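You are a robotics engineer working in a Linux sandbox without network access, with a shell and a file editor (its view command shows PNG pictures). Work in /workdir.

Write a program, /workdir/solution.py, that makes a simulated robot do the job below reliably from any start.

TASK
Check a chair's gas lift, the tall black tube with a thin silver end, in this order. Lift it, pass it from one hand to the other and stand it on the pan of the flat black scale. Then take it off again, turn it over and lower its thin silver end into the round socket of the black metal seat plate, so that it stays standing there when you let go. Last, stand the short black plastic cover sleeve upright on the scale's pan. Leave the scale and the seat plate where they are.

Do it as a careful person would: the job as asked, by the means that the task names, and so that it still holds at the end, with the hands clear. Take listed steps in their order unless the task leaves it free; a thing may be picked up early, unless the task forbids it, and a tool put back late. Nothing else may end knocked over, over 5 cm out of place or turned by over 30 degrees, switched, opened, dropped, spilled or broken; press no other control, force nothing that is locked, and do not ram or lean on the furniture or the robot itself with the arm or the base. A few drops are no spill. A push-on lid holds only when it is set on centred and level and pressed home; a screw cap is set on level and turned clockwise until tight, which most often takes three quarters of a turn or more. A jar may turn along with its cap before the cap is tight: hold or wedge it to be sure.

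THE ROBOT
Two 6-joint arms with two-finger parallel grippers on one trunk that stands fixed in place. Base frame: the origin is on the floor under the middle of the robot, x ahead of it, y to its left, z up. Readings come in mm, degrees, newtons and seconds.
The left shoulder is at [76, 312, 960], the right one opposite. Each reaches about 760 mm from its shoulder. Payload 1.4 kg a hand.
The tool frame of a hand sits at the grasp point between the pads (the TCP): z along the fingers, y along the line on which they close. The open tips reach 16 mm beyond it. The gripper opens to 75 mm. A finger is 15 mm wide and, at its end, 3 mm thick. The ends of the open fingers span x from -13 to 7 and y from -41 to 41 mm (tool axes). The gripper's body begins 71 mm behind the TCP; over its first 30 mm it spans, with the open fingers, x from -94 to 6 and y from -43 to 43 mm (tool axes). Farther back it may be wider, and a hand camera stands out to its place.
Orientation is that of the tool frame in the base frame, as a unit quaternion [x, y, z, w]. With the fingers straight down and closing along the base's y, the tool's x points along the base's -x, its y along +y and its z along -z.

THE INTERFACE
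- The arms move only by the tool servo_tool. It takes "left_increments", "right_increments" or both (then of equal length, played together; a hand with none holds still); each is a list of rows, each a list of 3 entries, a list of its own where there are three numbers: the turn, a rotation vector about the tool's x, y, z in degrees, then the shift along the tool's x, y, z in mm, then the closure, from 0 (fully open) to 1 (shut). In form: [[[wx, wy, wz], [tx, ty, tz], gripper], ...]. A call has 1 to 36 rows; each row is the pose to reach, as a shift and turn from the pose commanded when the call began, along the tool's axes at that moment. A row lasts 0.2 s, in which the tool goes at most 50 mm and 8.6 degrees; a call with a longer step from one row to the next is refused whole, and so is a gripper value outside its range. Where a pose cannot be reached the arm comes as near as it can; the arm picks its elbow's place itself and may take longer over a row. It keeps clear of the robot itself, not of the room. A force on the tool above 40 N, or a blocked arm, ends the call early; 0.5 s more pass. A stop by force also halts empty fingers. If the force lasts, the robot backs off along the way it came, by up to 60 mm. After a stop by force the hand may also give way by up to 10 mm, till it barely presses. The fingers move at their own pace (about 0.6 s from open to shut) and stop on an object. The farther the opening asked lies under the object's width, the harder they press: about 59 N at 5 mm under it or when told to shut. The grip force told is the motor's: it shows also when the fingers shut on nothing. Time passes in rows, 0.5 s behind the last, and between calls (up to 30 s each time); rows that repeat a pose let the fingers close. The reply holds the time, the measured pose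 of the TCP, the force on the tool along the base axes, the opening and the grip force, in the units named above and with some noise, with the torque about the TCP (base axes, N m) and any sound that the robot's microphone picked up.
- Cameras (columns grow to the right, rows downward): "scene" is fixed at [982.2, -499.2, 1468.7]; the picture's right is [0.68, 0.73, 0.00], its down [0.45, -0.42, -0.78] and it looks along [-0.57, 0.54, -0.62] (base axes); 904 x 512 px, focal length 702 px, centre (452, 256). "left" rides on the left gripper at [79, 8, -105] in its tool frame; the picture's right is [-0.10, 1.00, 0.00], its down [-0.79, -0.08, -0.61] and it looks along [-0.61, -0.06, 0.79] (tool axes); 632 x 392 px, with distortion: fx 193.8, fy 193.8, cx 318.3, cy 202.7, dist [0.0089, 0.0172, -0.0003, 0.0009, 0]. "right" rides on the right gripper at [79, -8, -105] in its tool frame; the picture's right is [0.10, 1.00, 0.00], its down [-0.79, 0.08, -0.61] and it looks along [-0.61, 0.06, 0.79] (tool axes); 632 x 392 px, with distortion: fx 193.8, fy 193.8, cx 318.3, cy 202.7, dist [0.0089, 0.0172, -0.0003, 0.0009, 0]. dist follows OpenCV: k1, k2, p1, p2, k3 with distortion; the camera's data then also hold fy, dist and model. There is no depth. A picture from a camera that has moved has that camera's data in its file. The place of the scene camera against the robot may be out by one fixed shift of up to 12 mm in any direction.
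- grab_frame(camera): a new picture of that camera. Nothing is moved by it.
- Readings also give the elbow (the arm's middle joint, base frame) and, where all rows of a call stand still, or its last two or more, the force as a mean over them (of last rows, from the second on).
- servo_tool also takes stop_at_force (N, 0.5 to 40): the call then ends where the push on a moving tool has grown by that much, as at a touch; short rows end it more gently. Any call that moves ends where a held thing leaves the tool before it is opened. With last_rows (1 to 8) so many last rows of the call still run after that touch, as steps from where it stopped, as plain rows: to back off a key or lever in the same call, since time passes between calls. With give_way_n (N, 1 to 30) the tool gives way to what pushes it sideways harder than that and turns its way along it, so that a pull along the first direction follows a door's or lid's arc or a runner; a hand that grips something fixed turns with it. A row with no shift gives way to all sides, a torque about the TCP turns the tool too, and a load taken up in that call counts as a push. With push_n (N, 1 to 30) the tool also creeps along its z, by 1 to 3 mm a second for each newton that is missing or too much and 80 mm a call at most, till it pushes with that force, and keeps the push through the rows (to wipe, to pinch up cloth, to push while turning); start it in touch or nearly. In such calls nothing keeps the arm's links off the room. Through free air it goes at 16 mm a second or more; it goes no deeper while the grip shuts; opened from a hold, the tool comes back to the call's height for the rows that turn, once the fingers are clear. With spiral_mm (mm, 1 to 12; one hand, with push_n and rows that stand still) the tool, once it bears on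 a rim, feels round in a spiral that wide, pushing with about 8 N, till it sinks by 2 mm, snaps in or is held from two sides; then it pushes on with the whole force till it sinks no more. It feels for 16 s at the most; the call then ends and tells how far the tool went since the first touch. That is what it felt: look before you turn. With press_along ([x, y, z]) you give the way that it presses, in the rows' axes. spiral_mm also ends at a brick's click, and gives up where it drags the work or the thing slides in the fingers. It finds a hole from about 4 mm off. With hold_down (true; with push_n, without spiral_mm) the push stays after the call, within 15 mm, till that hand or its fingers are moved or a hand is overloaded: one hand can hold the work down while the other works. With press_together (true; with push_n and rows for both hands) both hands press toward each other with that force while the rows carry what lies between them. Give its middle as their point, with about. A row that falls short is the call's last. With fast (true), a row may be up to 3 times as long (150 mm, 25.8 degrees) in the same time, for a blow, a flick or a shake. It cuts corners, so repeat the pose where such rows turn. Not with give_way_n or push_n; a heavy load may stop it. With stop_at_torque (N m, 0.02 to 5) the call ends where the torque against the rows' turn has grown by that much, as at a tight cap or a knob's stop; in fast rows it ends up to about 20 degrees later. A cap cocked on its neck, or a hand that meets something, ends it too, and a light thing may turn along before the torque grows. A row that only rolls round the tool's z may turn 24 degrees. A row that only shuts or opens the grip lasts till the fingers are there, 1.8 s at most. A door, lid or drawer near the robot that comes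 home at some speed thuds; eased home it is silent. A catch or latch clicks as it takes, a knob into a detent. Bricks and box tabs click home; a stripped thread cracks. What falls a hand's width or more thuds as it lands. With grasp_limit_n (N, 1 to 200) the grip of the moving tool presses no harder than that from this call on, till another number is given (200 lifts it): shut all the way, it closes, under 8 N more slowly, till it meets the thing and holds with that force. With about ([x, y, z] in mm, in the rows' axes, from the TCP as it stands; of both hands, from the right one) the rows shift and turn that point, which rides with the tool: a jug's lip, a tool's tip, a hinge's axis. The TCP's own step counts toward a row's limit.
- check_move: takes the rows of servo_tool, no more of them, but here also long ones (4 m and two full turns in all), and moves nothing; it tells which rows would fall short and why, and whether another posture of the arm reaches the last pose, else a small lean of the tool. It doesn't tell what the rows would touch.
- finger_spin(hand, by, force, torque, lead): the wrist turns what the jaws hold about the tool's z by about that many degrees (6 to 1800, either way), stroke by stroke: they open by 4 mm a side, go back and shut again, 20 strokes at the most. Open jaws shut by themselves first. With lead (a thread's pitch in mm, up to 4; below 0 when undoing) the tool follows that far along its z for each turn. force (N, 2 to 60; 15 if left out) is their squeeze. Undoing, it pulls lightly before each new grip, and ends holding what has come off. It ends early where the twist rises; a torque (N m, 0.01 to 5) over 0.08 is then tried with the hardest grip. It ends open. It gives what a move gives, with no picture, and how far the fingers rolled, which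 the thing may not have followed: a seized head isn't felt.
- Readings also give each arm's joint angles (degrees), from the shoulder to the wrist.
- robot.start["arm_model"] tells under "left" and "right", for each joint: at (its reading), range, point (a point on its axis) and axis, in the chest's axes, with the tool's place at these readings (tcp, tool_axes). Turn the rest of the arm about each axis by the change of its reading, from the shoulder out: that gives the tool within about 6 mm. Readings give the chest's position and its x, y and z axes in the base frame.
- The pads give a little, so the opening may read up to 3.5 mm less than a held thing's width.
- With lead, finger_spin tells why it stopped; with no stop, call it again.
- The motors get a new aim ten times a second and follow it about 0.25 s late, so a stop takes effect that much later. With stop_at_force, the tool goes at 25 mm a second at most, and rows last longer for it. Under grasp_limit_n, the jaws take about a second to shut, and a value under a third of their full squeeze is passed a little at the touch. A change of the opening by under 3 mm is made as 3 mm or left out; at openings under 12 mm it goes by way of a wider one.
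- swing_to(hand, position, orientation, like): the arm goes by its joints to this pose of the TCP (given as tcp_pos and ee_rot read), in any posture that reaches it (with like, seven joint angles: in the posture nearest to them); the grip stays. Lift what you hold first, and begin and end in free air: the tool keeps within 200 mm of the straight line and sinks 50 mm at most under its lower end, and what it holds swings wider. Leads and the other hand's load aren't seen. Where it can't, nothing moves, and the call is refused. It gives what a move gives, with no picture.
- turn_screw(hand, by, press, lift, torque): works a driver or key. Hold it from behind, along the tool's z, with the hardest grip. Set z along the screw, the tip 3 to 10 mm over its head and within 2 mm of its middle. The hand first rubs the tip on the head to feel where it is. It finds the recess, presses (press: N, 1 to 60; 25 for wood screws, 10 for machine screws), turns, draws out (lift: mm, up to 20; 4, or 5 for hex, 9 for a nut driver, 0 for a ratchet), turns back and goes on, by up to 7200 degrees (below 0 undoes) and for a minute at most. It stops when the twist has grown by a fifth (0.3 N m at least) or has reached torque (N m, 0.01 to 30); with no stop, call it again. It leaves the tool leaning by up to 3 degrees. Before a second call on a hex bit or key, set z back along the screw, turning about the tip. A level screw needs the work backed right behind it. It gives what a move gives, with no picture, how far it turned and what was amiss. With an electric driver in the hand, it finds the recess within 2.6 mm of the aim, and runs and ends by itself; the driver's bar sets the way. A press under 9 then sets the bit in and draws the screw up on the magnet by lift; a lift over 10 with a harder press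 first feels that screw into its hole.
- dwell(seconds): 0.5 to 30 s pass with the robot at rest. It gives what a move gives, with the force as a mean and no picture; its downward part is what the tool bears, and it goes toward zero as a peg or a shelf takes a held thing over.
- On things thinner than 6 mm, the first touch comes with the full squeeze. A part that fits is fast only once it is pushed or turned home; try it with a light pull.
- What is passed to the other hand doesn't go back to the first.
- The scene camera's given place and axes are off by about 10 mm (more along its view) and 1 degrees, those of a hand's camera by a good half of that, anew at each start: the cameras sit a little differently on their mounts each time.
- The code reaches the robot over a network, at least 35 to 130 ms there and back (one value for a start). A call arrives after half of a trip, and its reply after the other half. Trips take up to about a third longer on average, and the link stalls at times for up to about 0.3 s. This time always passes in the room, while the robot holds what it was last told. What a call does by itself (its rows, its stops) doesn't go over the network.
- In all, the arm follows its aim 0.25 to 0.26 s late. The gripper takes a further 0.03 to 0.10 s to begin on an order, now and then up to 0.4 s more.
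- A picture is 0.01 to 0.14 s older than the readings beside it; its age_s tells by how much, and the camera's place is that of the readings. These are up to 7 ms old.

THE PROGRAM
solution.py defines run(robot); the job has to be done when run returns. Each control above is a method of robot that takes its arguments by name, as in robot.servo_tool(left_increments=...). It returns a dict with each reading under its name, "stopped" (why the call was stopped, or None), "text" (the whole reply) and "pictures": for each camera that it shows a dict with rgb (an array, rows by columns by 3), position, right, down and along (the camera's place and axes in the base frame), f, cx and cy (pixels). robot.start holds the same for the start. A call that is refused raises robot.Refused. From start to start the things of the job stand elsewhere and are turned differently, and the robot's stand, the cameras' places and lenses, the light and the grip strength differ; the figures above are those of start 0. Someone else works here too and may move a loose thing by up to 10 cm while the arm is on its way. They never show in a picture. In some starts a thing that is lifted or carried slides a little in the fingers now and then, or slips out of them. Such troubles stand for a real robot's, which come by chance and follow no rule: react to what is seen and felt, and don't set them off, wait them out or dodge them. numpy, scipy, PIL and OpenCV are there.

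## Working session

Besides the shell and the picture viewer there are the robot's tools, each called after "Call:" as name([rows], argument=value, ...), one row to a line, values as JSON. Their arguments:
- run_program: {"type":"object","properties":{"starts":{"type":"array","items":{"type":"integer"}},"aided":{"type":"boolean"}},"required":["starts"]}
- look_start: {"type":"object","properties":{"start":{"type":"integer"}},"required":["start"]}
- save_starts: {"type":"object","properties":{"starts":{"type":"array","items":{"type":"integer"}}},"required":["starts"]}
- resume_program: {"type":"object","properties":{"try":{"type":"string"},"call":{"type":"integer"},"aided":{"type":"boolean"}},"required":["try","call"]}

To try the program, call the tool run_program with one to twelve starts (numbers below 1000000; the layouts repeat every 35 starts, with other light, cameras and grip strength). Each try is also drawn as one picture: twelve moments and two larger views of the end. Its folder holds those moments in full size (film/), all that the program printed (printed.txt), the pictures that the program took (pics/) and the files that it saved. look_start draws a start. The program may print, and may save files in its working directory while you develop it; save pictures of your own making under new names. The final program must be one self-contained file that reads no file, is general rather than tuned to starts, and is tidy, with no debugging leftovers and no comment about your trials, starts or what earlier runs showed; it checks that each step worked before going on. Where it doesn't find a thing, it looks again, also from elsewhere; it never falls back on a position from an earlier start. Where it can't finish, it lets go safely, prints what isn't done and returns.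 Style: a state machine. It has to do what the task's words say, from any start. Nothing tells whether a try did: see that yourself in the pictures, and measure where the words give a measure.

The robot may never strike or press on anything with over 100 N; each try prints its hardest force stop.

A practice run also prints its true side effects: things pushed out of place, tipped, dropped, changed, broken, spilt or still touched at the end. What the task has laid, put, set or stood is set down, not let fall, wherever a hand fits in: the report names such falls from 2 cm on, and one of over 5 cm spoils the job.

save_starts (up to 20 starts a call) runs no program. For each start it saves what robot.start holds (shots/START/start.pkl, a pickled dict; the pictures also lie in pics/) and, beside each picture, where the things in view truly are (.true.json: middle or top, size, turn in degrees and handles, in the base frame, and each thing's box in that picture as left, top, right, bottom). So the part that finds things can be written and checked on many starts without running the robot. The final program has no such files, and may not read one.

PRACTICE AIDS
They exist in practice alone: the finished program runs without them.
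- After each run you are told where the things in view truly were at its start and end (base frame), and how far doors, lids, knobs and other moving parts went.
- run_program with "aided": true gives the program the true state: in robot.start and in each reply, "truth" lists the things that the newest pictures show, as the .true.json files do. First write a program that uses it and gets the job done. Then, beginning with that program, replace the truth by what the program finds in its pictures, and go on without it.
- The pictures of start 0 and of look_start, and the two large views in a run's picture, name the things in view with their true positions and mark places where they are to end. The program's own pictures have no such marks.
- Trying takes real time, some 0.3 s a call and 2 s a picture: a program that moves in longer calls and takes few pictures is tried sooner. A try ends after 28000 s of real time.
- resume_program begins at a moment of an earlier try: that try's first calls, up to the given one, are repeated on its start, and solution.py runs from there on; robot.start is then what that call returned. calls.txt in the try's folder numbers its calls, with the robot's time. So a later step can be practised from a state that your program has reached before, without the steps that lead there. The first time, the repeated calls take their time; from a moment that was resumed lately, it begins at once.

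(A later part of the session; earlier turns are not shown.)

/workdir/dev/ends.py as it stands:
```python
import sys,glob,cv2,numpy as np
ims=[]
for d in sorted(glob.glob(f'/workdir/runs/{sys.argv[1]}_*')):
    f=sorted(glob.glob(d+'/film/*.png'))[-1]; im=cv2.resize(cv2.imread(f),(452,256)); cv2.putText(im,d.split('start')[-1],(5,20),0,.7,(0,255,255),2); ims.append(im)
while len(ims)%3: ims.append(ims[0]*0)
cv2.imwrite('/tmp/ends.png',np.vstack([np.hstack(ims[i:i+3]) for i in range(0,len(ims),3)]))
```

Call:
run_program(starts=[286,287,288,289,290,291,292,293,294,295,296,297])

```text
start 286: the program ran to its end; ended at 437 s after 203 calls; force stops 0; side effects: none; picture: runs/054_start286/film.png
truly, at the start (base frame, mm): gas lift middle [443.0, 257.0, 860.0], turned 24.0 degrees; parts scale pan top [493.0, 40.0, 733.0], turned -90.0 degrees; gas lift socket top [431.0, -276.0, 746.0], turned -80.0 degrees; gas lift cover middle [761.0, 47.0, 746.0], turned 56.0 degrees; parts scale tare button middle [389.0, -15.0, 734.0], slid to -0.0 (shut 0.0, open 2.0); parts scale middle [475.0, 40.0, 724.0], turned -90.0 degrees; seat plate middle [475.0, -268.0, 746.0], turned -80.0 degrees; tilt tension knob middle [526.0, -259.0, 764.0], turned to 0.0 degrees (shut 0.0, open 720.0)
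truly, at the end (base frame, mm): gas lift middle [431.0, -276.0, 891.0], turned 81.0 degrees; parts scale pan top [493.0, 40.0, 733.0], turned -90.0 degrees; gas lift socket top [431.0, -276.0, 746.0], turned -79.0 degrees; gas lift cover middle [499.0, 43.0, 764.0], turned 62.0 degrees; height lever middle [464.0, -454.0, 746.0], turned to -0.0 degrees (shut 0.0, open 6.0)
truly, parts that move: parts scale tare button slides from 0 (shut) to 2 (open) mm: -0 at the start, -0 to -0 on the way, -0 at the end; tilt tension knob turns from 0 (shut) to 720 (open) degrees: 0 at the start, 0 to 0 on the way, 0 at the end; height lever turns from 0 (shut) to 6 (open) degrees: -0 at the start, -0 to -0 on the way, -0 at the end; inner sleeve of the cover slides from 0 (shut) to 46 (open) mm: -0 at the start, -0 to -0 on the way, -0 at the end; middle sleeve of the cover slides from 0 (shut) to 46 (open) mm: -0 at the start, -0 to -0 on the way, -0 at the end; driver bit turns from 0 (shut) to 360 (open) degrees: -0 at the start, -0 to -0 on the way, -0 at the end; pack release turns from 0 (shut) to 12 (open) degrees: -0 at the start, -0 to -0 on the way, -0 at the end; top drawer slides from 0 (shut) to 380 (open) mm: 0 at the start, 0 to 0 on the way, 0 at the end
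The gas lift is weighed and stands in the socket; the cover sleeve stands on the scale.

start 287: the program ran to its end; ended at 466 s after 230 calls; force stops 0; side effects: none; picture: runs/054_start287/film.png
truly, at the start (base frame, mm): gas lift middle [376.0, 109.0, 860.0], turned 81.0 degrees; parts scale pan top [458.0, -101.0, 733.0], turned -90.0 degrees; gas lift socket top [507.0, -414.0, 746.0], turned 5.0 degrees; gas lift cover middle [760.0, -120.0, 746.0], turned 128.0 degrees; parts scale tare button middle [354.0, -156.0, 734.0], slid to -0.0 (shut 0.0, open 2.0); tilt tension knob middle [499.0, -317.0, 764.0], turned to 0.0 degrees (shut 0.0, open 720.0); parts scale middle [440.0, -101.0, 724.0], turned -90.0 degrees; seat plate middle [503.0, -369.0, 746.0], turned 5.0 degrees
truly, at the end (base frame, mm): gas lift middle [506.0, -414.0, 889.0], turned -48.0 degrees; parts scale pan top [458.0, -101.0, 733.0], turned -90.0 degrees; gas lift socket top [506.0, -414.0, 746.0], turned 5.0 degrees; gas lift cover middle [464.0, -96.0, 764.0], turned 164.0 degrees; tilt tension knob middle [498.0, -317.0, 764.0], turned to 0.0 degrees (shut 0.0, open 720.0)
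truly, parts that move: parts scale tare button slides from 0 (shut) to 2 (open) mm: -0 at the start, -0 to -0 on the way, -0 at the end; tilt tension knob turns from 0 (shut) to 720 (open) degrees: 0 at the start, 0 to 0 on the way, 0 at the end; inner sleeve of the cover slides from 0 (shut) to 46 (open) mm: -0 at the start, -0 to -0 on the way, -0 at the end; middle sleeve of the cover slides from 0 (shut) to 46 (open) mm: -0 at the start, -0 to -0 on the way, -0 at the end; height lever turns from 0 (shut) to 6 (open) degrees: -0 at the start, -0 to -0 on the way, -0 at the end; top drawer slides from 0 (shut) to 380 (open) mm: 0 at the start, 0 to 0 on the way, 0 at the end; driver bit turns from 0 (shut) to 360 (open) degrees: -0 at the start, -0 to -0 on the way, -0 at the end; direction slide slides from 0 (shut) to 12 (open) mm: 0 at the start, 0 to 0 on the way, 0 at the end
The gas lift is weighed and stands in the socket; the cover sleeve stands on the scale.

start 288: the program ran to its end; ended at 426 s after 205 calls; force stops 0; side effects: none; picture: runs/054_start288/film.png
truly, at the start (base frame, mm): gas lift middle [548.0, 73.0, 860.0], turned -37.0 degrees; parts scale pan top [508.0, -112.0, 733.0], turned -90.0 degrees; gas lift socket top [575.0, -340.0, 746.0], turned 97.0 degrees; gas lift cover middle [665.0, -61.0, 746.0], turned 24.0 degrees; parts scale tare button middle [404.0, -167.0, 734.0], slid to -0.0 (shut 0.0, open 2.0); tilt tension knob middle [478.0, -353.0, 764.0], turned to 0.0 degrees (shut 0.0, open 720.0); parts scale middle [490.0, -112.0, 724.0], turned -90.0 degrees; height lever middle [551.0, -161.0, 746.0], turned to -0.0 degrees (shut 0.0, open 6.0); seat plate middle [530.0, -346.0, 746.0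], turned 97.0 degrees
truly, at the end (base frame, mm): gas lift middle [575.0, -340.0, 889.0], turned 135.0 degrees; parts scale pan top [508.0, -112.0, 733.0], turned -90.0 degrees; gas lift socket top [575.0, -340.0, 746.0], turned 97.0 degrees; gas lift cover middle [496.0, -100.0, 764.0], turned 31.0 degrees; tilt tension knob middle [478.0, -353.0, 764.0], turned to -0.0 degrees (shut 0.0, open 720.0)
truly, parts that move: parts scale tare button slides from 0 (shut) to 2 (open) mm: -0 at the start, -0 to -0 on the way, -0 at the end; tilt tension knob turns from 0 (shut) to 720 (open) degrees: 0 at the start, 0 to 0 on the way, -0 at the end; height lever turns from 0 (shut) to 6 (open) degrees: -0 at the start, -0 to -0 on the way, -0 at the end; inner sleeve of the cover slides from 0 (shut) to 46 (open) mm: -0 at the start, -0 to -0 on the way, -0 at the end; middle sleeve of the cover slides from 0 (shut) to 46 (open) mm: -0 at the start, -0 to -0 on the way, -0 at the end; middle drawer slides from 0 (shut) to 380 (open) mm: 0 at the start, 0 to 0 on the way, 0 at the end; pack release turns from 0 (shut) to 12 (open) degrees: -0 at the start, -0 to -0 on the way, -0 at the end; driver bit turns from 0 (shut) to 360 (open) degrees: -0 at the start, -0 to -0 on the way, -0 at the end
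Trouble in take_cover: the cover sleeve has been moved
The gas lift is weighed and stands in the socket; the cover sleeve stands on the scale.

start 289: the program ran to its end; ended at 418 s after 194 calls; force stops 0; side effects: none; picture: runs/054_start289/film.png
truly, at the start (base frame, mm): gas lift middle [522.0, 141.0, 860.0], turned 66.0 degrees; parts scale pan top [542.0, -10.0, 733.0], turned -90.0 degrees; gas lift socket top [435.0, -271.0, 746.0], turned -112.0 degrees; gas lift cover middle [759.0, -15.0, 746.0], turned 162.0 degrees; parts scale tare button middle [438.0, -65.0, 734.0], slid to -0.0 (shut 0.0, open 2.0); seat plate middle [477.0, -288.0, 746.0], turned -112.0 degrees; tilt tension knob middle [525.0, -308.0, 764.0], turned to 0.0 degrees (shut 0.0, open 720.0); parts scale middle [524.0, -10.0, 724.0], turned -90.0 degrees; height lever middle [367.0, -439.0, 746.0], turned to -0.0 degrees (shut 0.0, open 6.0)
truly, at the end (base frame, mm): gas lift middle [435.0, -271.0, 891.0], turned -5.0 degrees; parts scale pan top [542.0, -10.0, 733.0], turned -90.0 degrees; gas lift socket top [435.0, -271.0, 746.0], turned -112.0 degrees; gas lift cover middle [549.0, -14.0, 764.0], turned 153.0 degrees; height lever middle [366.0, -439.0, 746.0], turned to -0.0 degrees (shut 0.0, open 6.0)
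truly, parts that move: parts scale tare button slides from 0 (shut) to 2 (open) mm: -0 at the start, -0 to -0 on the way, -0 at the end; tilt tension knob turns from 0 (shut) to 720 (open) degrees: 0 at the start, 0 to 0 on the way, 0 at the end; height lever turns from 0 (shut) to 6 (open) degrees: -0 at the start, -0 to -0 on the way, -0 at the end; inner sleeve of the cover slides from 0 (shut) to 46 (open) mm: -0 at the start, -0 to -0 on the way, -0 at the end; middle sleeve of the cover slides from 0 (shut) to 46 (open) mm: -0 at the start, -0 to -0 on the way, -0 at the end; driver bit turns from 0 (shut) to 360 (open) degrees: -0 at the start, -0 to -0 on the way, -0 at the end; pack release turns from 0 (shut) to 12 (open) degrees: -0 at the start, -0 to -0 on the way, -0 at the end; direction slide slides from 0 (shut) to 12 (open) mm: 0 at the start, 0 to 0 on the way, 0 at the end
The gas lift is weighed and stands in the socket; the cover sleeve stands on the scale.

start 290: the program ran to its end; ended at 379 s after 190 calls; force stops 0; side effects: none; picture: runs/054_start290/film.png
truly, at the start (base frame, mm): gas lift middle [494.0, 146.0, 860.0], turned 127.0 degrees; parts scale pan top [534.0, -10.0, 733.0], turned -90.0 degrees; gas lift socket top [434.0, -231.0, 746.0], turned -96.0 degrees; gas lift cover middle [696.0, 37.0, 746.0], turned -74.0 degrees; parts scale tare button middle [430.0, -65.0, 734.0], slid to -0.0 (shut 0.0, open 2.0); seat plate middle [479.0, -236.0, 746.0], turned -96.0 degrees; tilt tension knob middle [531.0, -242.0, 764.0], turned to 0.0 degrees (shut 0.0, open 720.0); height lever middle [414.0, -411.0, 746.0], turned to -0.0 degrees (shut 0.0, open 6.0); parts scale middle [516.0, -10.0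, 724.0], turned -90.0 degrees
truly, at the end (base frame, mm): gas lift middle [433.0, -231.0, 889.0], turned -44.0 degrees; parts scale pan top [534.0, -10.0, 733.0], turned -90.0 degrees; gas lift socket top [433.0, -231.0, 746.0], turned -96.0 degrees; gas lift cover middle [538.0, -15.0, 764.0], turned -83.0 degrees; height lever middle [413.0, -411.0, 746.0], turned to -0.0 degrees (shut 0.0, open 6.0)
truly, parts that move: parts scale tare button slides from 0 (shut) to 2 (open) mm: -0 at the start, -0 to -0 on the way, -0 at the end; tilt tension knob turns from 0 (shut) to 720 (open) degrees: 0 at the start, 0 to 0 on the way, 0 at the end; height lever turns from 0 (shut) to 6 (open) degrees: -0 at the start, -0 to -0 on the way, -0 at the end; inner sleeve of the cover slides from 0 (shut) to 46 (open) mm: -0 at the start, -0 to -0 on the way, -0 at the end; middle sleeve of the cover slides from 0 (shut) to 46 (open) mm: -0 at the start, -0 to -0 on the way, -0 at the end; pack release turns from 0 (shut) to 12 (open) degrees: -0 at the start, -0 to -0 on the way, -0 at the end; driver trigger slides from 0 (shut) to 7 (open) mm: -0 at the start, -0 to -0 on the way, -0 at the end
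The gas lift is weighed and stands in the socket; the cover sleeve stands on the scale.

start 291: the program ran to its end; ended at 507 s after 279 calls; force stops 0; side effects: none; picture: runs/054_start291/film.png
truly, at the start (base frame, mm): gas lift middle [411.0, 218.0, 860.0], turned -108.0 degrees; parts scale pan top [493.0, 40.0, 733.0], turned -90.0 degrees; gas lift socket top [415.0, -256.0, 746.0], turned -16.0 degrees; gas lift cover middle [730.0, -67.0, 746.0], turned 85.0 degrees; tilt tension knob middle [443.0, -163.0, 764.0], turned to 0.0 degrees (shut 0.0, open 720.0); parts scale tare button middle [389.0, -15.0, 734.0], slid to -0.0 (shut 0.0, open 2.0); seat plate middle [428.0, -213.0, 746.0], turned -16.0 degrees; parts scale middle [475.0, 40.0, 724.0], turned -90.0 degrees; height lever middle [589.0, -307.0, 746.0], turned to -0.0 degrees (shut 0.0, open 6.0)
truly, at the end (base frame, mm): gas lift middle [715.0, -587.0, 740.0], turned 146.0 degrees; parts scale pan top [493.0, 40.0, 733.0], turned -90.0 degrees; gas lift socket top [415.0, -256.0, 746.0], turned -16.0 degrees; gas lift cover middle [730.0, -67.0, 746.0], turned 85.0 degrees
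truly, parts that move: tilt tension knob turns from 0 (shut) to 720 (open) degrees: 0 at the start, 0 to 0 on the way, 0 at the end; parts scale tare button slides from 0 (shut) to 2 (open) mm: -0 at the start, -0 to -0 on the way, -0 at the end; height lever turns from 0 (shut) to 6 (open) degrees: -0 at the start, -0 to -0 on the way, -0 at the end; inner sleeve of the cover slides from 0 (shut) to 46 (open) mm: -0 at the start, -0 to -0 on the way, -0 at the end; middle sleeve of the cover slides from 0 (shut) to 46 (open) mm: -0 at the start, -0 to -0 on the way, -0 at the end; driver bit turns from 0 (shut) to 360 (open) degrees: -0 at the start, -0 to -0 on the way, -0 at the end; pack release turns from 0 (shut) to 12 (open) degrees: -0 at the start, -0 to -0 on the way, -0 at the end; top drawer slides from 0 (shut) to 380 (open) mm: 0 at the start, 0 to 0 on the way, 0 at the end
Trouble in fetch_cover: stopped in row 7 (right hand): the held thing left the tool; the commanded pose is now the measured one
Trouble in drag_lift: the gas lift isn't seen where it should be
Trouble in take_lift: stopped in row 7 (right hand): the held thing left the tool; the commanded pose is now the measured one
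Trouble in drag_lift: no hand reaches the gas lift
Trouble in drag_lift: no hand reaches the gas lift
Trouble in drag_lift: no hand reaches the gas lift
Trouble in drag_lift: no hand reaches the gas lift
Trouble in drag_lift: no hand reaches the gas lift
Trouble in drag_lift: no hand reaches the gas lift
Trouble in drag_lift: no hand reaches the gas lift
Trouble in drag_lift: no hand reaches the gas lift
Trouble in drag_lift: no hand reaches the gas lift
Trouble in drag_lift: no hand reaches the gas lift
Trouble in drag_lift: no hand reaches the gas lift
Trouble in drag_lift: no hand reaches the gas lift
Trouble in drag_lift: no hand reaches the gas lift
Trouble in drag_lift: no hand reaches the gas lift
Trouble in drag_lift: no hand reaches the gas lift
Trouble in drag_lift: no hand reaches the gas lift
Not done: standing it in the socket; standing the cover sleeve on the scale

start 292: the program ran to its end; ended at 423 s after 203 calls; force stops 0; side effects: none; picture: runs/054_start292/film.png
truly, at the start (base frame, mm): gas lift middle [573.0, 299.0, 860.0], turned 96.0 degrees; parts scale pan top [563.0, 40.0, 733.0], turned -90.0 degrees; gas lift socket top [528.0, -289.0, 746.0], turned -26.0 degrees; gas lift cover middle [727.0, 43.0, 746.0], turned -97.0 degrees; parts scale tare button middle [459.0, -15.0, 734.0], slid to -0.0 (shut 0.0, open 2.0); parts scale middle [545.0, 40.0, 724.0], turned -90.0 degrees; tilt tension knob middle [571.0, -201.0, 764.0], turned to 0.0 degrees (shut 0.0, open 720.0); seat plate middle [548.0, -248.0, 746.0], turned -26.0 degrees
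truly, at the end (base frame, mm): gas lift middle [528.0, -289.0, 892.0], turned -9.0 degrees; parts scale pan top [563.0, 40.0, 733.0], turned -90.0 degrees; gas lift socket top [528.0, -289.0, 746.0], turned -26.0 degrees; gas lift cover middle [568.0, 43.0, 764.0], turned -71.0 degrees
truly, parts that move: parts scale tare button slides from 0 (shut) to 2 (open) mm: -0 at the start, -0 to -0 on the way, -0 at the end; tilt tension knob turns from 0 (shut) to 720 (open) degrees: 0 at the start, 0 to 0 on the way, 0 at the end; inner sleeve of the cover slides from 0 (shut) to 46 (open) mm: -0 at the start, -0 to -0 on the way, -0 at the end; middle sleeve of the cover slides from 0 (shut) to 46 (open) mm: -0 at the start, -0 to -0 on the way, -0 at the end; height lever turns from 0 (shut) to 6 (open) degrees: -0 at the start, -0 to -0 on the way, -0 at the end; driver bit turns from 0 (shut) to 360 (open) degrees: -0 at the start, -0 to -0 on the way, -0 at the end; top drawer slides from 0 (shut) to 380 (open) mm: 0 at the start, 0 to 0 on the way, 0 at the end; pack release turns from 0 (shut) to 12 (open) degrees: -0 at the start, -0 to -0 on the way, -0 at the end
The gas lift is weighed and stands in the socket; the cover sleeve stands on the scale.

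start 293: the program ran to its end; ended at 448 s after 212 calls; force stops 0; side effects: none; picture: runs/054_start293/film.png
truly, at the start (base frame, mm): gas lift middle [451.0, 172.0, 860.0], turned 151.0 degrees; parts scale pan top [540.0, 40.0, 733.0], turned -90.0 degrees; gas lift socket top [514.0, -145.0, 746.0], turned -90.0 degrees; gas lift cover middle [788.0, 121.0, 746.0], turned -48.0 degrees; parts scale tare button middle [436.0, -15.0, 734.0], slid to -0.0 (shut 0.0, open 2.0); seat plate middle [559.0, -145.0, 746.0], turned -90.0 degrees; parts scale middle [522.0, 40.0, 724.0], turned -90.0 degrees; height lever middle [514.0, -326.0, 746.0], turned to -0.0 degrees (shut 0.0, open 6.0); tilt tension knob middle [611.0, -145.0, 764.0], turned to 0.0 degrees (shut 0.0, open 720.0)
truly, at the end (base frame, mm): gas lift middle [514.0, -145.0, 891.0], turned -77.0 degrees; parts scale pan top [540.0, 40.0, 733.0], turned -90.0 degrees; gas lift socket top [514.0, -145.0, 746.0], turned -90.0 degrees; gas lift cover middle [546.0, 36.0, 764.0], turned -72.0 degrees
truly, parts that move: parts scale tare button slides from 0 (shut) to 2 (open) mm: -0 at the start, -0 to -0 on the way, -0 at the end; height lever turns from 0 (shut) to 6 (open) degrees: -0 at the start, -0 to -0 on the way, -0 at the end; tilt tension knob turns from 0 (shut) to 720 (open) degrees: 0 at the start, 0 to 0 on the way, 0 at the end; inner sleeve of the cover slides from 0 (shut) to 46 (open) mm: -0 at the start, -0 to -0 on the way, -0 at the end; middle sleeve of the cover slides from 0 (shut) to 46 (open) mm: -0 at the start, -0 to -0 on the way, -0 at the end; pack release turns from 0 (shut) to 12 (open) degrees: -0 at the start, -0 to -0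 on the way, -0 at the end
The gas lift is weighed and stands in the socket; the cover sleeve stands on the scale.

start 294: the program ran to its end; ended at 409 s after 206 calls; force stops 0; side effects: none; picture: runs/054_start294/film.png
truly, at the start (base frame, mm): gas lift middle [438.0, 156.0, 860.0], turned 144.0 degrees; parts scale pan top [458.0, -92.0, 733.0], turned -90.0 degrees; gas lift socket top [476.0, -309.0, 746.0], turned 108.0 degrees; gas lift cover middle [725.0, -87.0, 746.0], turned -169.0 degrees; tilt tension knob middle [383.0, -339.0, 764.0], turned to 0.0 degrees (shut 0.0, open 720.0); parts scale tare button middle [354.0, -147.0, 734.0], slid to -0.0 (shut 0.0, open 2.0); height lever middle [420.0, -137.0, 746.0], turned to -0.0 degrees (shut 0.0, open 6.0); seat plate middle [433.0, -323.0, 746.0], turned 108.0 degrees; parts scale middle [440.0, -92.0, 724.0], turned -90.0 degrees
truly, at the end (base frame, mm): gas lift middle [476.0, -309.0, 889.0], turned -65.0 degrees; gas lift socket top [476.0, -309.0, 746.0], turned 108.0 degrees; gas lift cover middle [487.0, -80.0, 764.0], turned -160.0 degrees; tilt tension knob middle [383.0, -339.0, 764.0], turned to 0.0 degrees (shut 0.0, open 720.0); seat plate middle [433.0, -323.0, 746.0], turned 108.0 degrees
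truly, parts that move: tilt tension knob turns from 0 (shut) to 720 (open) degrees: 0 at the start, 0 to 0 on the way, 0 at the end; parts scale tare button slides from 0 (shut) to 2 (open) mm: -0 at the start, -0 to -0 on the way, -0 at the end; height lever turns from 0 (shut) to 6 (open) degrees: -0 at the start, -0 to -0 on the way, -0 at the end; inner sleeve of the cover slides from 0 (shut) to 46 (open) mm: -0 at the start, -0 to -0 on the way, -0 at the end; middle sleeve of the cover slides from 0 (shut) to 46 (open) mm: -0 at the start, -0 to -0 on the way, -0 at the end; top drawer slides from 0 (shut) to 380 (open) mm: 0 at the start, 0 to 0 on the way, 0 at the end; pack release turns from 0 (shut) to 12 (open) degrees: -0 at the start, -0 to -0 on the way, -0 at the end; driver bit turns from 0 (shut) to 360 (open) degrees: -0 at the start, -0 to -0 on the way, -0 at the end
The gas lift is weighed and stands in the socket; the cover sleeve stands on the scale.

start 295: the program ran to its end; ended at 365 s after 184 calls; force stops 0; side effects: none; picture: runs/054_start295/film.png
truly, at the start (base frame, mm): gas lift middle [330.0, 20.0, 860.0], turned -78.0 degrees; parts scale pan top [522.0, -15.0, 733.0], turned -45.0 degrees; gas lift socket top [774.0, -255.0, 746.0], turned 37.0 degrees; gas lift cover middle [705.0, 258.0, 746.0], turned 5.0 degrees; parts scale tare button middle [487.0, -128.0, 734.0], slid to -0.0 (shut 0.0, open 2.0); parts scale middle [509.0, -28.0, 724.0], turned -45.0 degrees; short screw middle [442.0, 462.0, 790.0], turned -60.0 degrees; short screw middle [553.0, 418.0, 790.0], turned -60.0 degrees
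truly, at the end (base frame, mm): gas lift middle [774.0, -255.0, 889.0], turned 134.0 degrees; parts scale pan top [522.0, -15.0, 733.0], turned -45.0 degrees; gas lift socket top [774.0, -255.0, 746.0], turned 37.0 degrees; gas lift cover middle [525.0, -20.0, 764.0], turned -27.0 degrees; long screw middle [277.0, 567.0, 786.0], turned -60.0 degrees; short screw middle [442.0, 462.0, 790.0], turned -60.0 degrees; long screw middle [371.0, 633.0, 800.0], turned 145.0 degrees
truly, parts that move: parts scale tare button slides from 0 (shut) to 2 (open) mm: -0 at the start, -0 to -0 on the way, -0 at the end; tilt tension knob turns from 0 (shut) to 720 (open) degrees: 0 at the start, 0 to 0 on the way, 0 at the end; inner sleeve of the cover slides from 0 (shut) to 46 (open) mm: -0 at the start, -0 to -0 on the way, -0 at the end; middle sleeve of the cover slides from 0 (shut) to 46 (open) mm: -0 at the start, -0 to -0 on the way, -0 at the end; height lever turns from 0 (shut) to 6 (open) degrees: -0 at the start, -0 to -0 on the way, -0 at the end; driver bit turns from 0 (shut) to 360 (open) degrees: -0 at the start, -0 to -0 on the way, -0 at the end; driver trigger slides from 0 (shut) to 7 (open) mm: -0 at the start, -0 to -0 on the way, -0 at the end; pack release turns from 0 (shut) to 12 (open) degrees: -0 at the start, -0 to -0 on the way, -0 at the end
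The gas lift is weighed and stands in the socket; the cover sleeve stands on the scale.

start 296: the program ran to its end; ended at 374 s after 184 calls; force stops 0; side effects: none; picture: runs/054_start296/film.png
truly, at the start (base frame, mm): gas lift middle [443.0, 188.0, 860.0], turned -43.0 degrees; parts scale pan top [489.0, 40.0, 733.0], turned -90.0 degrees; gas lift socket top [482.0, -272.0, 746.0], turned -9.0 degrees; gas lift cover middle [720.0, 35.0, 746.0], turned 145.0 degrees; parts scale tare button middle [385.0, -15.0, 734.0], slid to -0.0 (shut 0.0, open 2.0); tilt tension knob middle [497.0, -176.0, 764.0], turned to 0.0 degrees (shut 0.0, open 720.0); seat plate middle [489.0, -227.0, 746.0], turned -9.0 degrees; parts scale middle [471.0, 40.0, 724.0], turned -90.0 degrees
truly, at the end (base frame, mm): gas lift middle [482.0, -272.0, 889.0], turned 118.0 degrees; parts scale pan top [489.0, 40.0, 733.0], turned -90.0 degrees; gas lift socket top [482.0, -272.0, 746.0], turned -9.0 degrees; gas lift cover middle [498.0, 34.0, 764.0], turned 151.0 degrees
truly, parts that move: parts scale tare button slides from 0 (shut) to 2 (open) mm: -0 at the start, -0 to -0 on the way, -0 at the end; tilt tension knob turns from 0 (shut) to 720 (open) degrees: 0 at the start, 0 to 0 on the way, 0 at the end; height lever turns from 0 (shut) to 6 (open) degrees: -0 at the start, -0 to -0 on the way, -0 at the end; inner sleeve of the cover slides from 0 (shut) to 46 (open) mm: -0 at the start, -0 to -0 on the way, -0 at the end; middle sleeve of the cover slides from 0 (shut) to 46 (open) mm: -0 at the start, -0 to -0 on the way, -0 at the end; driver bit turns from 0 (shut) to 360 (open) degrees: -0 at the start, -0 to -0 on the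 way, -0 at the end; pack release turns from 0 (shut) to 12 (open) degrees: -0 at the start, -0 to -0 on the way, -0 at the end; direction slide slides from 0 (shut) to 12 (open) mm: 0 at the start, 0 to 0 on the way, 0 at the end
The gas lift is weighed and stands in the socket; the cover sleeve stands on the scale.

start 297: the program ran to its end; ended at 408 s after 197 calls; force stops 0; side effects: none; picture: runs/054_start297/film.png
truly, at the start (base frame, mm): gas lift middle [489.0, 236.0, 860.0], turned -167.0 degrees; parts scale pan top [500.0, -10.0, 733.0], turned -90.0 degrees; gas lift socket top [386.0, -279.0, 746.0], turned -76.0 degrees; gas lift cover middle [729.0, -3.0, 746.0], turned 130.0 degrees; parts scale tare button middle [396.0, -65.0, 734.0], slid to -0.0 (shut 0.0, open 2.0); tilt tension knob middle [480.0, -256.0, 764.0], turned to 0.0 degrees (shut 0.0, open 720.0); seat plate middle [430.0, -268.0, 746.0], turned -76.0 degrees; parts scale middle [482.0, -10.0, 724.0], turned -90.0 degrees; height lever middle [429.0, -455.0, 746.0], turned to -0.0 degrees (shut 0.0, open 6.0)
truly, at the end (base frame, mm): gas lift middle [386.0, -279.0, 890.0], turned -83.0 degrees; gas lift socket top [386.0, -279.0, 746.0], turned -76.0 degrees; gas lift cover middle [505.0, -14.0, 764.0], turned 118.0 degrees; height lever middle [429.0, -455.0, 746.0], turned to -0.0 degrees (shut 0.0, open 6.0)
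truly, parts that move: parts scale tare button slides from 0 (shut) to 2 (open) mm: -0 at the start, -0 to -0 on the way, -0 at the end; tilt tension knob turns from 0 (shut) to 720 (open) degrees: 0 at the start, 0 to 0 on the way, 0 at the end; height lever turns from 0 (shut) to 6 (open) degrees: -0 at the start, -0 to -0 on the way, -0 at the end; inner sleeve of the cover slides from 0 (shut) to 46 (open) mm: -0 at the start, -0 to -0 on the way, -0 at the end; middle sleeve of the cover slides from 0 (shut) to 46 (open) mm: -0 at the start, -0 to -0 on the way, -0 at the end; top drawer slides from 0 (shut) to 380 (open) mm: 0 at the start, 0 to 0 on the way, 0 at the end; pack release turns from 0 (shut) to 12 (open) degrees: -0 at the start, -0 to -0 on the way, -0 at the end
The gas lift is weighed and stands in the socket; the cover sleeve stands on the scale.
```

```bash
cd /workdir && cmp solution.py dev/final_054.py && echo same && python3 dev/ends.py 054 && ls runs/054_start291 && cat runs/054_start291/printed.txt
```

```text
same
calls.txt
film
film.png
pics
printed.txt
solution.py
Trouble in fetch_cover: stopped in row 7 (right hand): the held thing left the tool; the commanded pose is now the measured one
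Trouble in drag_lift: the gas lift isn't seen where it should be
Trouble in take_lift: stopped in row 7 (right hand): the held thing left the tool; the commanded pose is now the measured one
Trouble in drag_lift: no hand reaches the gas lift
Trouble in drag_lift: no hand reaches the gas lift
Trouble in drag_lift: no hand reaches the gas lift
Trouble in drag_lift: no hand reaches the gas lift
Trouble in drag_lift: no hand reaches the gas lift
Trouble in drag_lift: no hand reaches the gas lift
Trouble in drag_lift: no hand reaches the gas lift
Trouble in drag_lift: no hand reaches the gas lift
Trouble in drag_lift: no hand reaches the gas lift
Trouble in drag_lift: no hand reaches the gas lift
Trouble in drag_lift: no hand reaches the gas lift
Trouble in drag_lift: no hand reaches the gas lift
Trouble in drag_lift: no hand reaches the gas lift
Trouble in drag_lift: no hand reaches the gas lift
Trouble in drag_lift: no hand reaches the gas lift
Trouble in drag_lift: no hand reaches the gas lift
Not done: standing it in the socket; standing the cover sleeve on the scale
```

View /workdir/runs/054_start291/film.png

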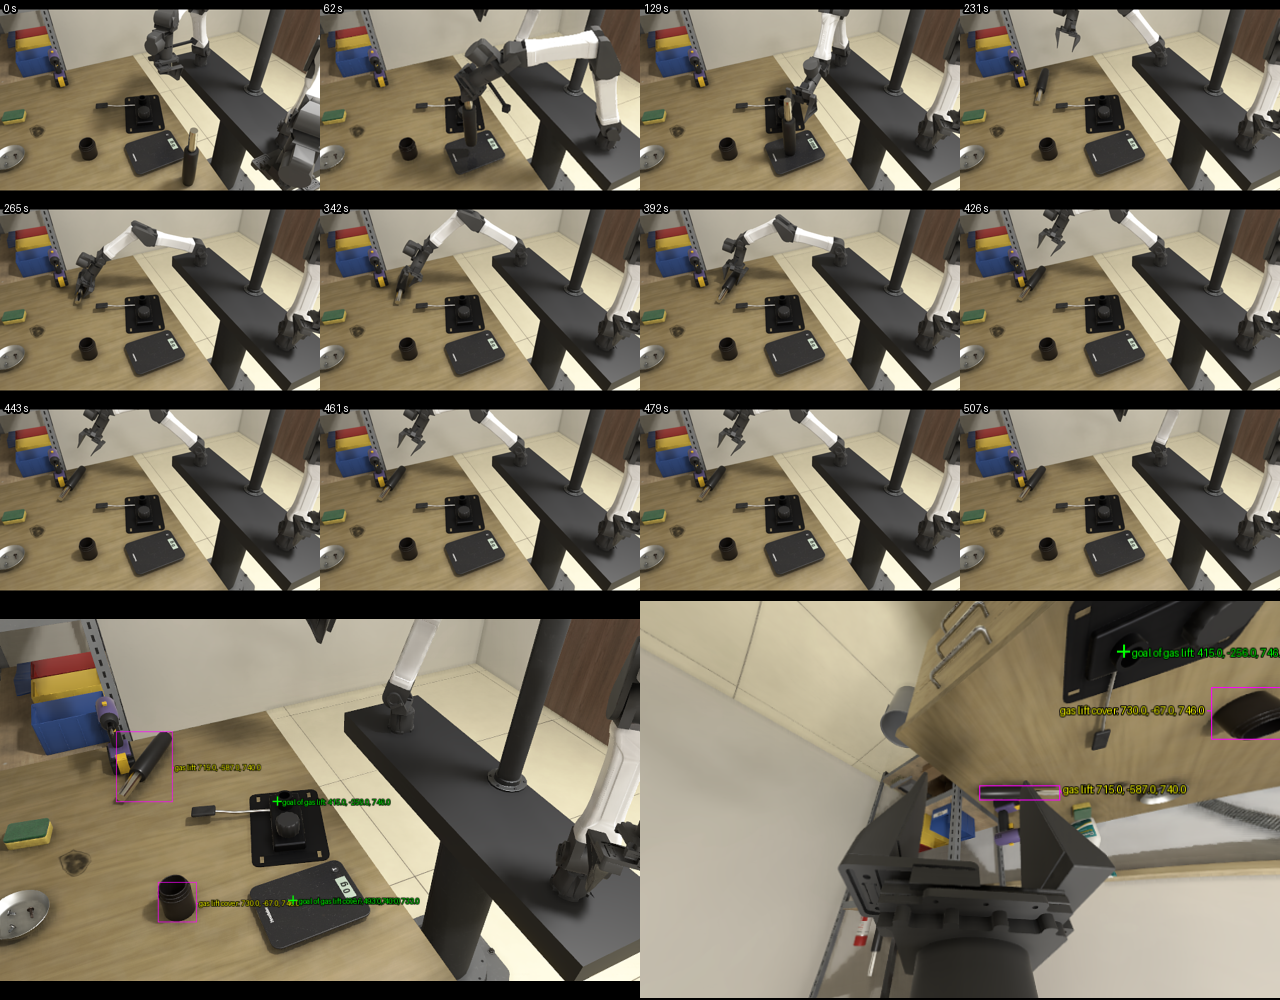

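View /tmp/ends.png

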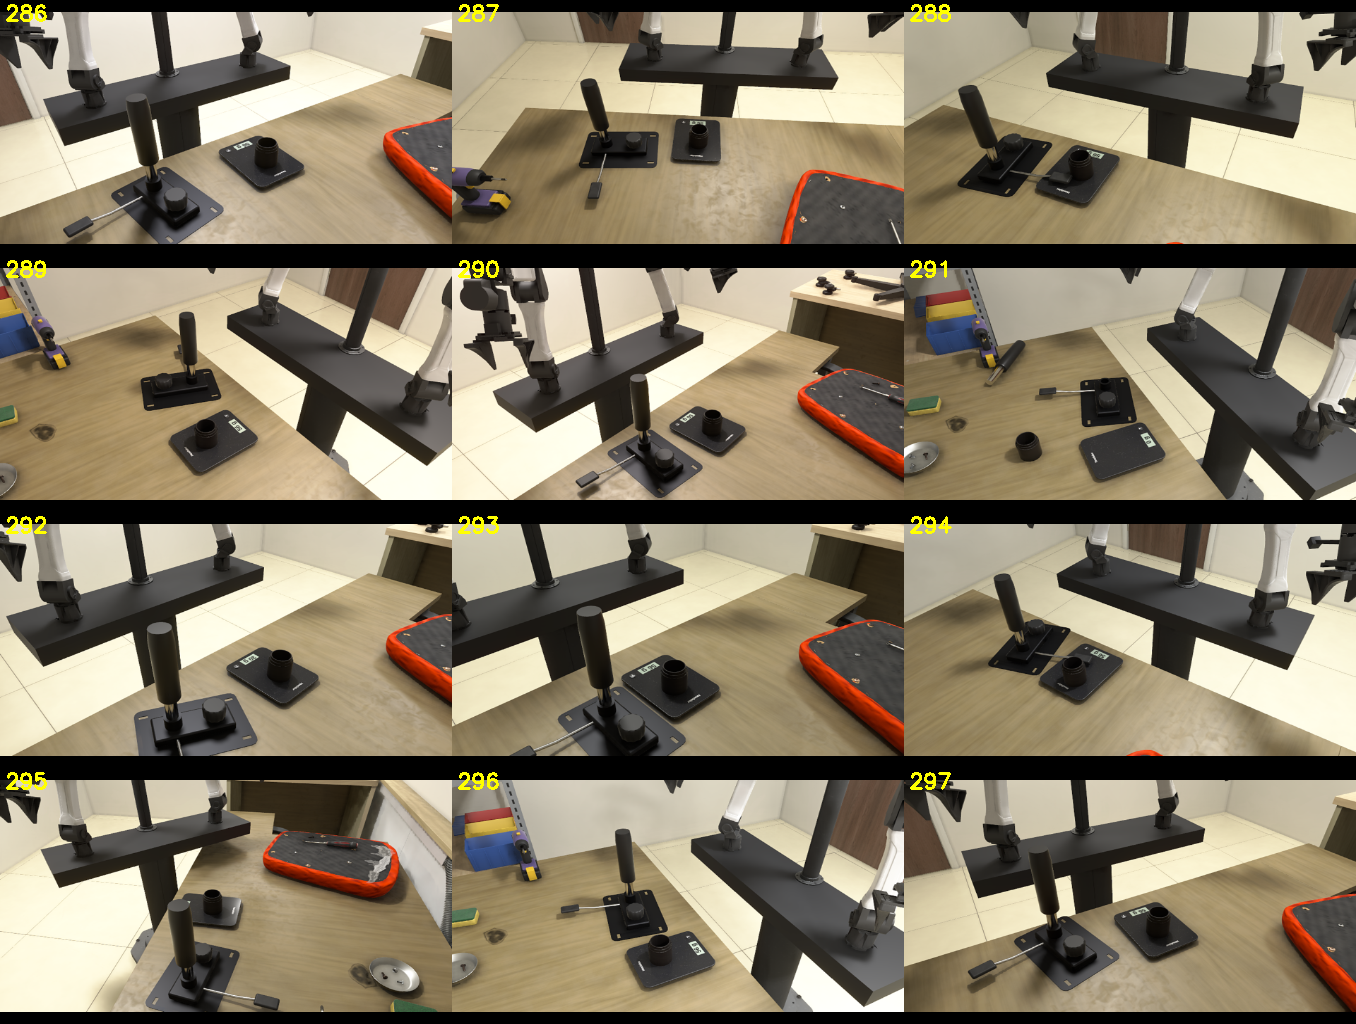

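```bash
cd /workdir && for d in runs/054_start*; do echo "== $d"; sort $d/printed.txt | uniq -c | sort -rn | head -8; done; wc -l solution.py; cat runs/054_start291/calls.txt | sed -n '1,400p' | cut -c1-170 | tail -150
```

```text
== runs/054_start286
      1 The gas lift is weighed and stands in the socket; the cover sleeve stands on the scale.
== runs/054_start287
      1 The gas lift is weighed and stands in the socket; the cover sleeve stands on the scale.
== runs/054_start288
      1 Trouble in take_cover: the cover sleeve has been moved
      1 The gas lift is weighed and stands in the socket; the cover sleeve stands on the scale.
== runs/054_start289
      1 The gas lift is weighed and stands in the socket; the cover sleeve stands on the scale.
== runs/054_start290
      1 The gas lift is weighed and stands in the socket; the cover sleeve stands on the scale.
== runs/054_start291
     16 Trouble in drag_lift: no hand reaches the gas lift
      1 Trouble in take_lift: stopped in row 7 (right hand): the held thing left the tool; the commanded pose is now the measured one
      1 Trouble in fetch_cover: stopped in row 7 (right hand): the held thing left the tool; the commanded pose is now the measured one
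      1 Trouble in drag_lift: the gas lift isn't seen where it should be
      1 Not done: standing it in the socket; standing the cover sleeve on the scale
== runs/054_start292
      1 The gas lift is weighed and stands in the socket; the cover sleeve stands on the scale.
== runs/054_start293
      1 The gas lift is weighed and stands in the socket; the cover sleeve stands on the scale.
== runs/054_start294
      1 The gas lift is weighed and stands in the socket; the cover sleeve stands on the scale.
== runs/054_start295
      1 The gas lift is weighed and stands in the socket; the cover sleeve stands on the scale.
== runs/054_start296
      1 The gas lift is weighed and stands in the socket; the cover sleeve stands on the scale.
== runs/054_start297
      1 The gas lift is weighed and stands in the socket; the cover sleeve stands on the scale.
2463 solution.py
130 252.8 s grab_frame
131 256.2 s servo_tool
132 256.3 s grab_frame
133 256.4 s grab_frame
134 259.9 s servo_tool
135 260.0 s grab_frame
136 260.1 s grab_frame
137 263.7 s servo_tool
138 263.9 s grab_frame
139 264.0 s grab_frame
140 264.4 s grab_frame
141 264.5 s grab_frame
142 265.0 s grab_frame
143 265.1 s grab_frame
144 267.5 s servo_tool
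145 269.4 s servo_tool
146 273.6 s servo_tool
147 273.7 s grab_frame
148 273.8 s grab_frame
149 273.9 s grab_frame
150 274.5 s grab_frame
151 274.6 s grab_frame
152 274.7 s grab_frame
153 291.6 s servo_tool
154 296.8 s servo_tool
155 296.9 s grab_frame
156 297.0 s grab_frame
157 297.1 s grab_frame
158 317.3 s grab_frame
159 317.4 s grab_frame
160 317.5 s grab_frame
161 327.4 s servo_tool
162 329.4 s servo_tool
163 337.2 s servo_tool
164 338.0 s servo_tool
165 338.1 s grab_frame
166 338.2 s grab_frame
167 341.6 s servo_tool
168 341.7 s grab_frame
169 341.8 s grab_frame
170 345.6 s servo_tool
171 345.6 s grab_frame
172 345.7 s grab_frame
173 349.4 s servo_tool
174 349.5 s grab_frame
175 349.7 s grab_frame
176 352.3 s servo_tool
177 354.6 s servo_tool
178 361.3 s servo_tool
179 363.6 s servo_tool
180 365.8 s servo_tool
181 369.6 s servo_tool
182 369.7 s grab_frame
183 369.8 s grab_frame
184 378.8 s servo_tool
185 380.6 s servo_tool
186 380.7 s grab_frame
187 380.8 s grab_frame
188 384.3 s servo_tool
189 384.4 s grab_frame
190 384.5 s grab_frame
191 388.2 s servo_tool
192 388.3 s grab_frame
193 388.4 s grab_frame
194 392.0 s servo_tool
195 392.0 s grab_frame
196 392.1 s grab_frame
197 394.6 s servo_tool
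198 397.0 s servo_tool
199 399.2 s servo_tool
200 401.2 s servo_tool
201 403.4 s servo_tool
202 407.1 s servo_tool
203 407.2 s grab_frame
204 407.3 s grab_frame
205 407.4 s grab_frame
206 407.9 s grab_frame
207 408.1 s grab_frame
208 408.2 s grab_frame
209 420.5 s grab_frame
210 420.6 s grab_frame
211 420.7 s grab_frame
212 425.6 s servo_tool
213 425.6 s grab_frame
214 425.7 s grab_frame
215 425.8 s grab_frame
216 430.1 s servo_tool
217 430.2 s grab_frame
218 430.3 s grab_frame
219 430.4 s grab_frame
220 434.6 s servo_tool
221 434.7 s grab_frame
222 434.8 s grab_frame
223 434.9 s grab_frame
224 439.0 s servo_tool
225 439.1 s grab_frame
226 439.2 s grab_frame
227 439.3 s grab_frame
228 443.3 s servo_tool
229 443.4 s grab_frame
230 443.5 s grab_frame
231 443.6 s grab_frame
232 447.8 s servo_tool
233 447.9 s grab_frame
234 448.0 s grab_frame
235 448.1 s grab_frame
236 452.2 s servo_tool
237 452.3 s grab_frame
238 452.4 s grab_frame
239 452.5 s grab_frame
240 456.8 s servo_tool
241 456.8 s grab_frame
242 456.9 s grab_frame
243 457.0 s grab_frame
244 461.4 s servo_tool
245 461.5 s grab_frame
246 461.6 s grab_frame
247 461.6 s grab_frame
248 465.9 s servo_tool
249 466.0 s grab_frame
250 466.1 s grab_frame
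251 466.2 s grab_frame
252 470.4 s servo_tool
253 470.4 s grab_frame
254 470.5 s grab_frame
255 470.6 s grab_frame
256 474.7 s servo_tool
257 474.8 s grab_frame
258 474.9 s grab_frame
259 475.0 s grab_frame
260 479.3 s servo_tool
261 479.3 s grab_frame
262 479.4 s grab_frame
263 479.5 s grab_frame
264 483.9 s servo_tool
265 484.0 s grab_frame
266 484.1 s grab_frame
267 484.2 s grab_frame
268 488.2 s servo_tool
269 488.3 s grab_frame
270 488.4 s grab_frame
271 488.5 s grab_frame
272 492.5 s servo_tool
273 492.6 s grab_frame
274 492.7 s grab_frame
275 492.8 s grab_frame
276 495.1 s servo_tool
277 496.9 s servo_tool
278 500.7 s servo_tool
279 507.1 s servo_tool
```

```bash
cd /workdir && sed -n '60,130p' runs/054_start291/calls.txt | cut -c1-120 | paste - - - ; ls runs/054_start291/pics | grep png | tr '\n' ' ' | cut -c1-3500; echo; ls dev; grep -n "def \|^class " src/h_job.py
```

```text
60 110.9 s grab_frame	61 111.0 s grab_frame	62 115.4 s servo_tool
63 117.8 s servo_tool	64 117.8 s grab_frame	65 117.9 s grab_frame
66 121.0 s servo_tool	67 124.8 s servo_tool	68 124.9 s grab_frame
69 125.0 s grab_frame	70 128.6 s servo_tool	71 128.7 s grab_frame
72 128.9 s grab_frame	73 132.8 s servo_tool	74 132.9 s grab_frame
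75 133.0 s grab_frame	76 136.5 s servo_tool	77 136.6 s grab_frame
78 136.7 s grab_frame	79 139.3 s servo_tool	80 141.7 s servo_tool
81 145.3 s servo_tool	82 145.3 s grab_frame	83 145.4 s grab_frame
84 159.0 s servo_tool	85 163.6 s servo_tool	86 163.7 s grab_frame
87 163.8 s grab_frame	88 168.3 s servo_tool	89 168.3 s grab_frame
90 168.4 s grab_frame	91 172.9 s servo_tool	92 175.3 s servo_tool
93 175.4 s grab_frame	94 175.4 s grab_frame	95 178.9 s servo_tool
96 182.7 s servo_tool	97 182.8 s grab_frame	98 182.9 s grab_frame
99 193.2 s servo_tool	100 195.4 s servo_tool	101 195.5 s grab_frame
102 195.6 s grab_frame	103 199.2 s servo_tool	104 199.3 s grab_frame
105 199.4 s grab_frame	106 202.8 s servo_tool	107 202.9 s grab_frame
108 203.0 s grab_frame	109 205.4 s servo_tool	110 207.8 s servo_tool
111 211.4 s servo_tool	112 211.5 s grab_frame	113 211.6 s grab_frame
114 222.5 s servo_tool	115 224.5 s servo_tool	116 226.7 s servo_tool
117 230.5 s servo_tool	118 230.6 s grab_frame	119 230.7 s grab_frame
120 230.8 s grab_frame	121 231.4 s grab_frame	122 231.5 s grab_frame
123 231.6 s grab_frame	124 243.1 s grab_frame	125 243.1 s grab_frame
126 243.2 s grab_frame	127 248.2 s servo_tool	128 252.6 s servo_tool
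129 252.7 s grab_frame	130 252.8 s grab_frame	
000_left.png 000_right.png 000_scene.png 001_scene.png 002_scene.png 005_right.png 006_scene.png 007_left.png 008_right.png 011_scene.png 012_right.png 015_scene.png 016_right.png 020_scene.png 021_left.png 023_scene.png 024_left.png 026_scene.png 027_left.png 029_scene.png 030_left.png 035_scene.png 036_left.png 039_scene.png 040_left.png 044_scene.png 045_right.png 046_left.png 048_scene.png 049_right.png 050_left.png 052_scene.png 053_right.png 054_left.png 061_scene.png 062_right.png 063_left.png 067_scene.png 068_right.png 070_scene.png 071_right.png 075_scene.png 076_right.png 080_scene.png 081_right.png 083_scene.png 084_right.png 086_scene.png 087_right.png 089_scene.png 090_right.png 095_scene.png 096_right.png 100_scene.png 101_right.png 103_scene.png 104_right.png 107_scene.png 108_right.png 111_scene.png 112_right.png 116_scene.png 117_right.png 119_scene.png 120_right.png 122_scene.png 123_right.png 127_scene.png 128_right.png 134_scene.png 135_left.png 136_right.png 137_scene.png 138_left.png 139_right.png 140_scene.png 141_left.png 142_right.png 145_scene.png 146_right.png 148_scene.png 149_right.png 151_scene.png 152_right.png 154_scene.png 155_right.png 156_scene.png 157_right.png 158_scene.png 159_right.png 163_scene.png 164_left.png 165_right.png 166_scene.png 167_left.png 168_right.png 172_scene.png 173_left.png 174_right.png 175_scene.png 176_left.png 177_right.png 183_scene.png 184_right.png 186_scene.png 187_right.png 189_scene.png 190_right.png 192_scene.png 193_right.png 201_scene.png 202_right.png 205_scene.png 206_right.png 208_scene.png 209_right.png 211_scene.png 212_right.png 214_scene.png 215_right.png 222_scene.png 223_left.png 224_right.png 225_scene.png 226_left.png 227_right.png 228_scene.png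 229_left.png 230_right.png 232_scene.png 233_left.png 234_right.png 236_scene.png 237_left.png 238_right.png 240_scene.png 241_left.png 242_right.png 244_scene.png 245_left.png 246_right.png 248_scene.png 249_left.png 250_right.png 252_scene.png 253_left.png 254_right.png 256_scene.png 257_left.png 258_right.png 260_scene.png 261_left.png 262_right.png 264_scene.png 265_left.png 266_right.png 268_scene.png 269_left.png 270_right.png 272_scene.png 273_left.png 274_right.png 276_scene.png 277_left.png 278_right.png 280_scene.png 281_left.png 282_right.png 284_scene.png 285_left.png 286_right.png 288_scene.png 289_left.png 290_right.png 292_scene.png 293_left.png 294_right.png 

b_shapes_base.py
base.py
cal1.py
caps.py
cases.pkl
cases.py
ctl.py
ctl2.py
ctl3.py
det1.py
det2.py
drop.py
e1.py
e1b.py
e2.py
e3.py
efit.py
ends.py
evadopt.py
evset.py
evset2.py
exp1.py
exp2.py
exp3.py
exp4.py
exp5.py
exp6.py
fake.py
fall.py
feas.py
feas2.py
feas3.py
final_034.py
final_037.py
final_043.py
final_048.py
final_049.py
final_054.py
fit1.py
fit2.py
fit3.py
fit4.py
fit5.py
hide.py
hooks.py
ins.py
ins1.py
insum.py
kin0.py
ld.py
lead
lead0.py
lead1.py
mid.py
mk.sh
mkguess.py
mkset.py
mock.py
mont.py
pre.py
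rec.py
redo.py
replay.py
res.sh
rows
rows.py
shape.pkl
shapes0.py
show.sh
sub.py
t1.py
t10.py
t11.py
t12.py
t13.py
t14.py
t15.py
t16.py
t17.py
t18.py
t19.py
t2.py
t20.py
t21.py
t22.py
t23.py
t24.py
t25.py
t250.py
t250b.py
t251.py
t26.py
t27.py
t274.py
t274b.py
t28.py
t285.py
t285b.py
t29.py
t3.py
t30.py
t31.py
t32.py
t33.py
t34.py
t35.py
t36.py
t4.py
t40.py
t41.py
t42.py
t43.py
t44.py
t45.py
t46.py
t47.py
t48.py
t5.py
t6.py
t7.py
t8.py
t9.py
t_survey.py
tools_list.py
top.py
22:class Job(Hands):
32:    def __init__(self, robot):
39:    def lift(self):
43:    def cover(self):
47:    def holder(self):
50:    def run(self):
64:    def decide(self):
89:    def survey(self):
106:    def search(self):
136:    def chart(self):
149:    def grips_for_the_socket(self):
155:    def take_lift(self):
172:    def drag_lift(self):
190:    def drag_goal(self, arm, start, grip):
213:    def pan_places(self, shape, spins):
219:    def pass_over(self):
223:        def take_over(place, giver_q):
253:    def weigh(self):
263:    def free_place(self, arm, stand, taker, grip):
285:    def stand_aside(self):
293:    def lay_down(self):
299:    def insert(self):
310:        def goal(tip_height, aside=0.0):
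330:    def find_socket(self, goal, pecks=32):
337:        def postures(*heights):
356:    def cover_hold(self):
363:    def cover_spot(self):
368:    def rake_way(self):
373:    def hook_for(self, grip):
386:    def nearer_spot(self, hook):
407:    def fetch_cover(self):
416:        def goal(spot, rise=0.0):
438:    def take_cover(self):
445:    def unseat(self):
453:    def stand_cover(self):
461:    def lay_cover_down(self):
473:    def inspect(self):
485:    def recover(self):
502:    def check_load(self):
512:    def lower_anyhow(self, arm):
527:    def give_up(self):
529:        def stand(arm):
532:        def lay(arm):
553:def run(robot):
```

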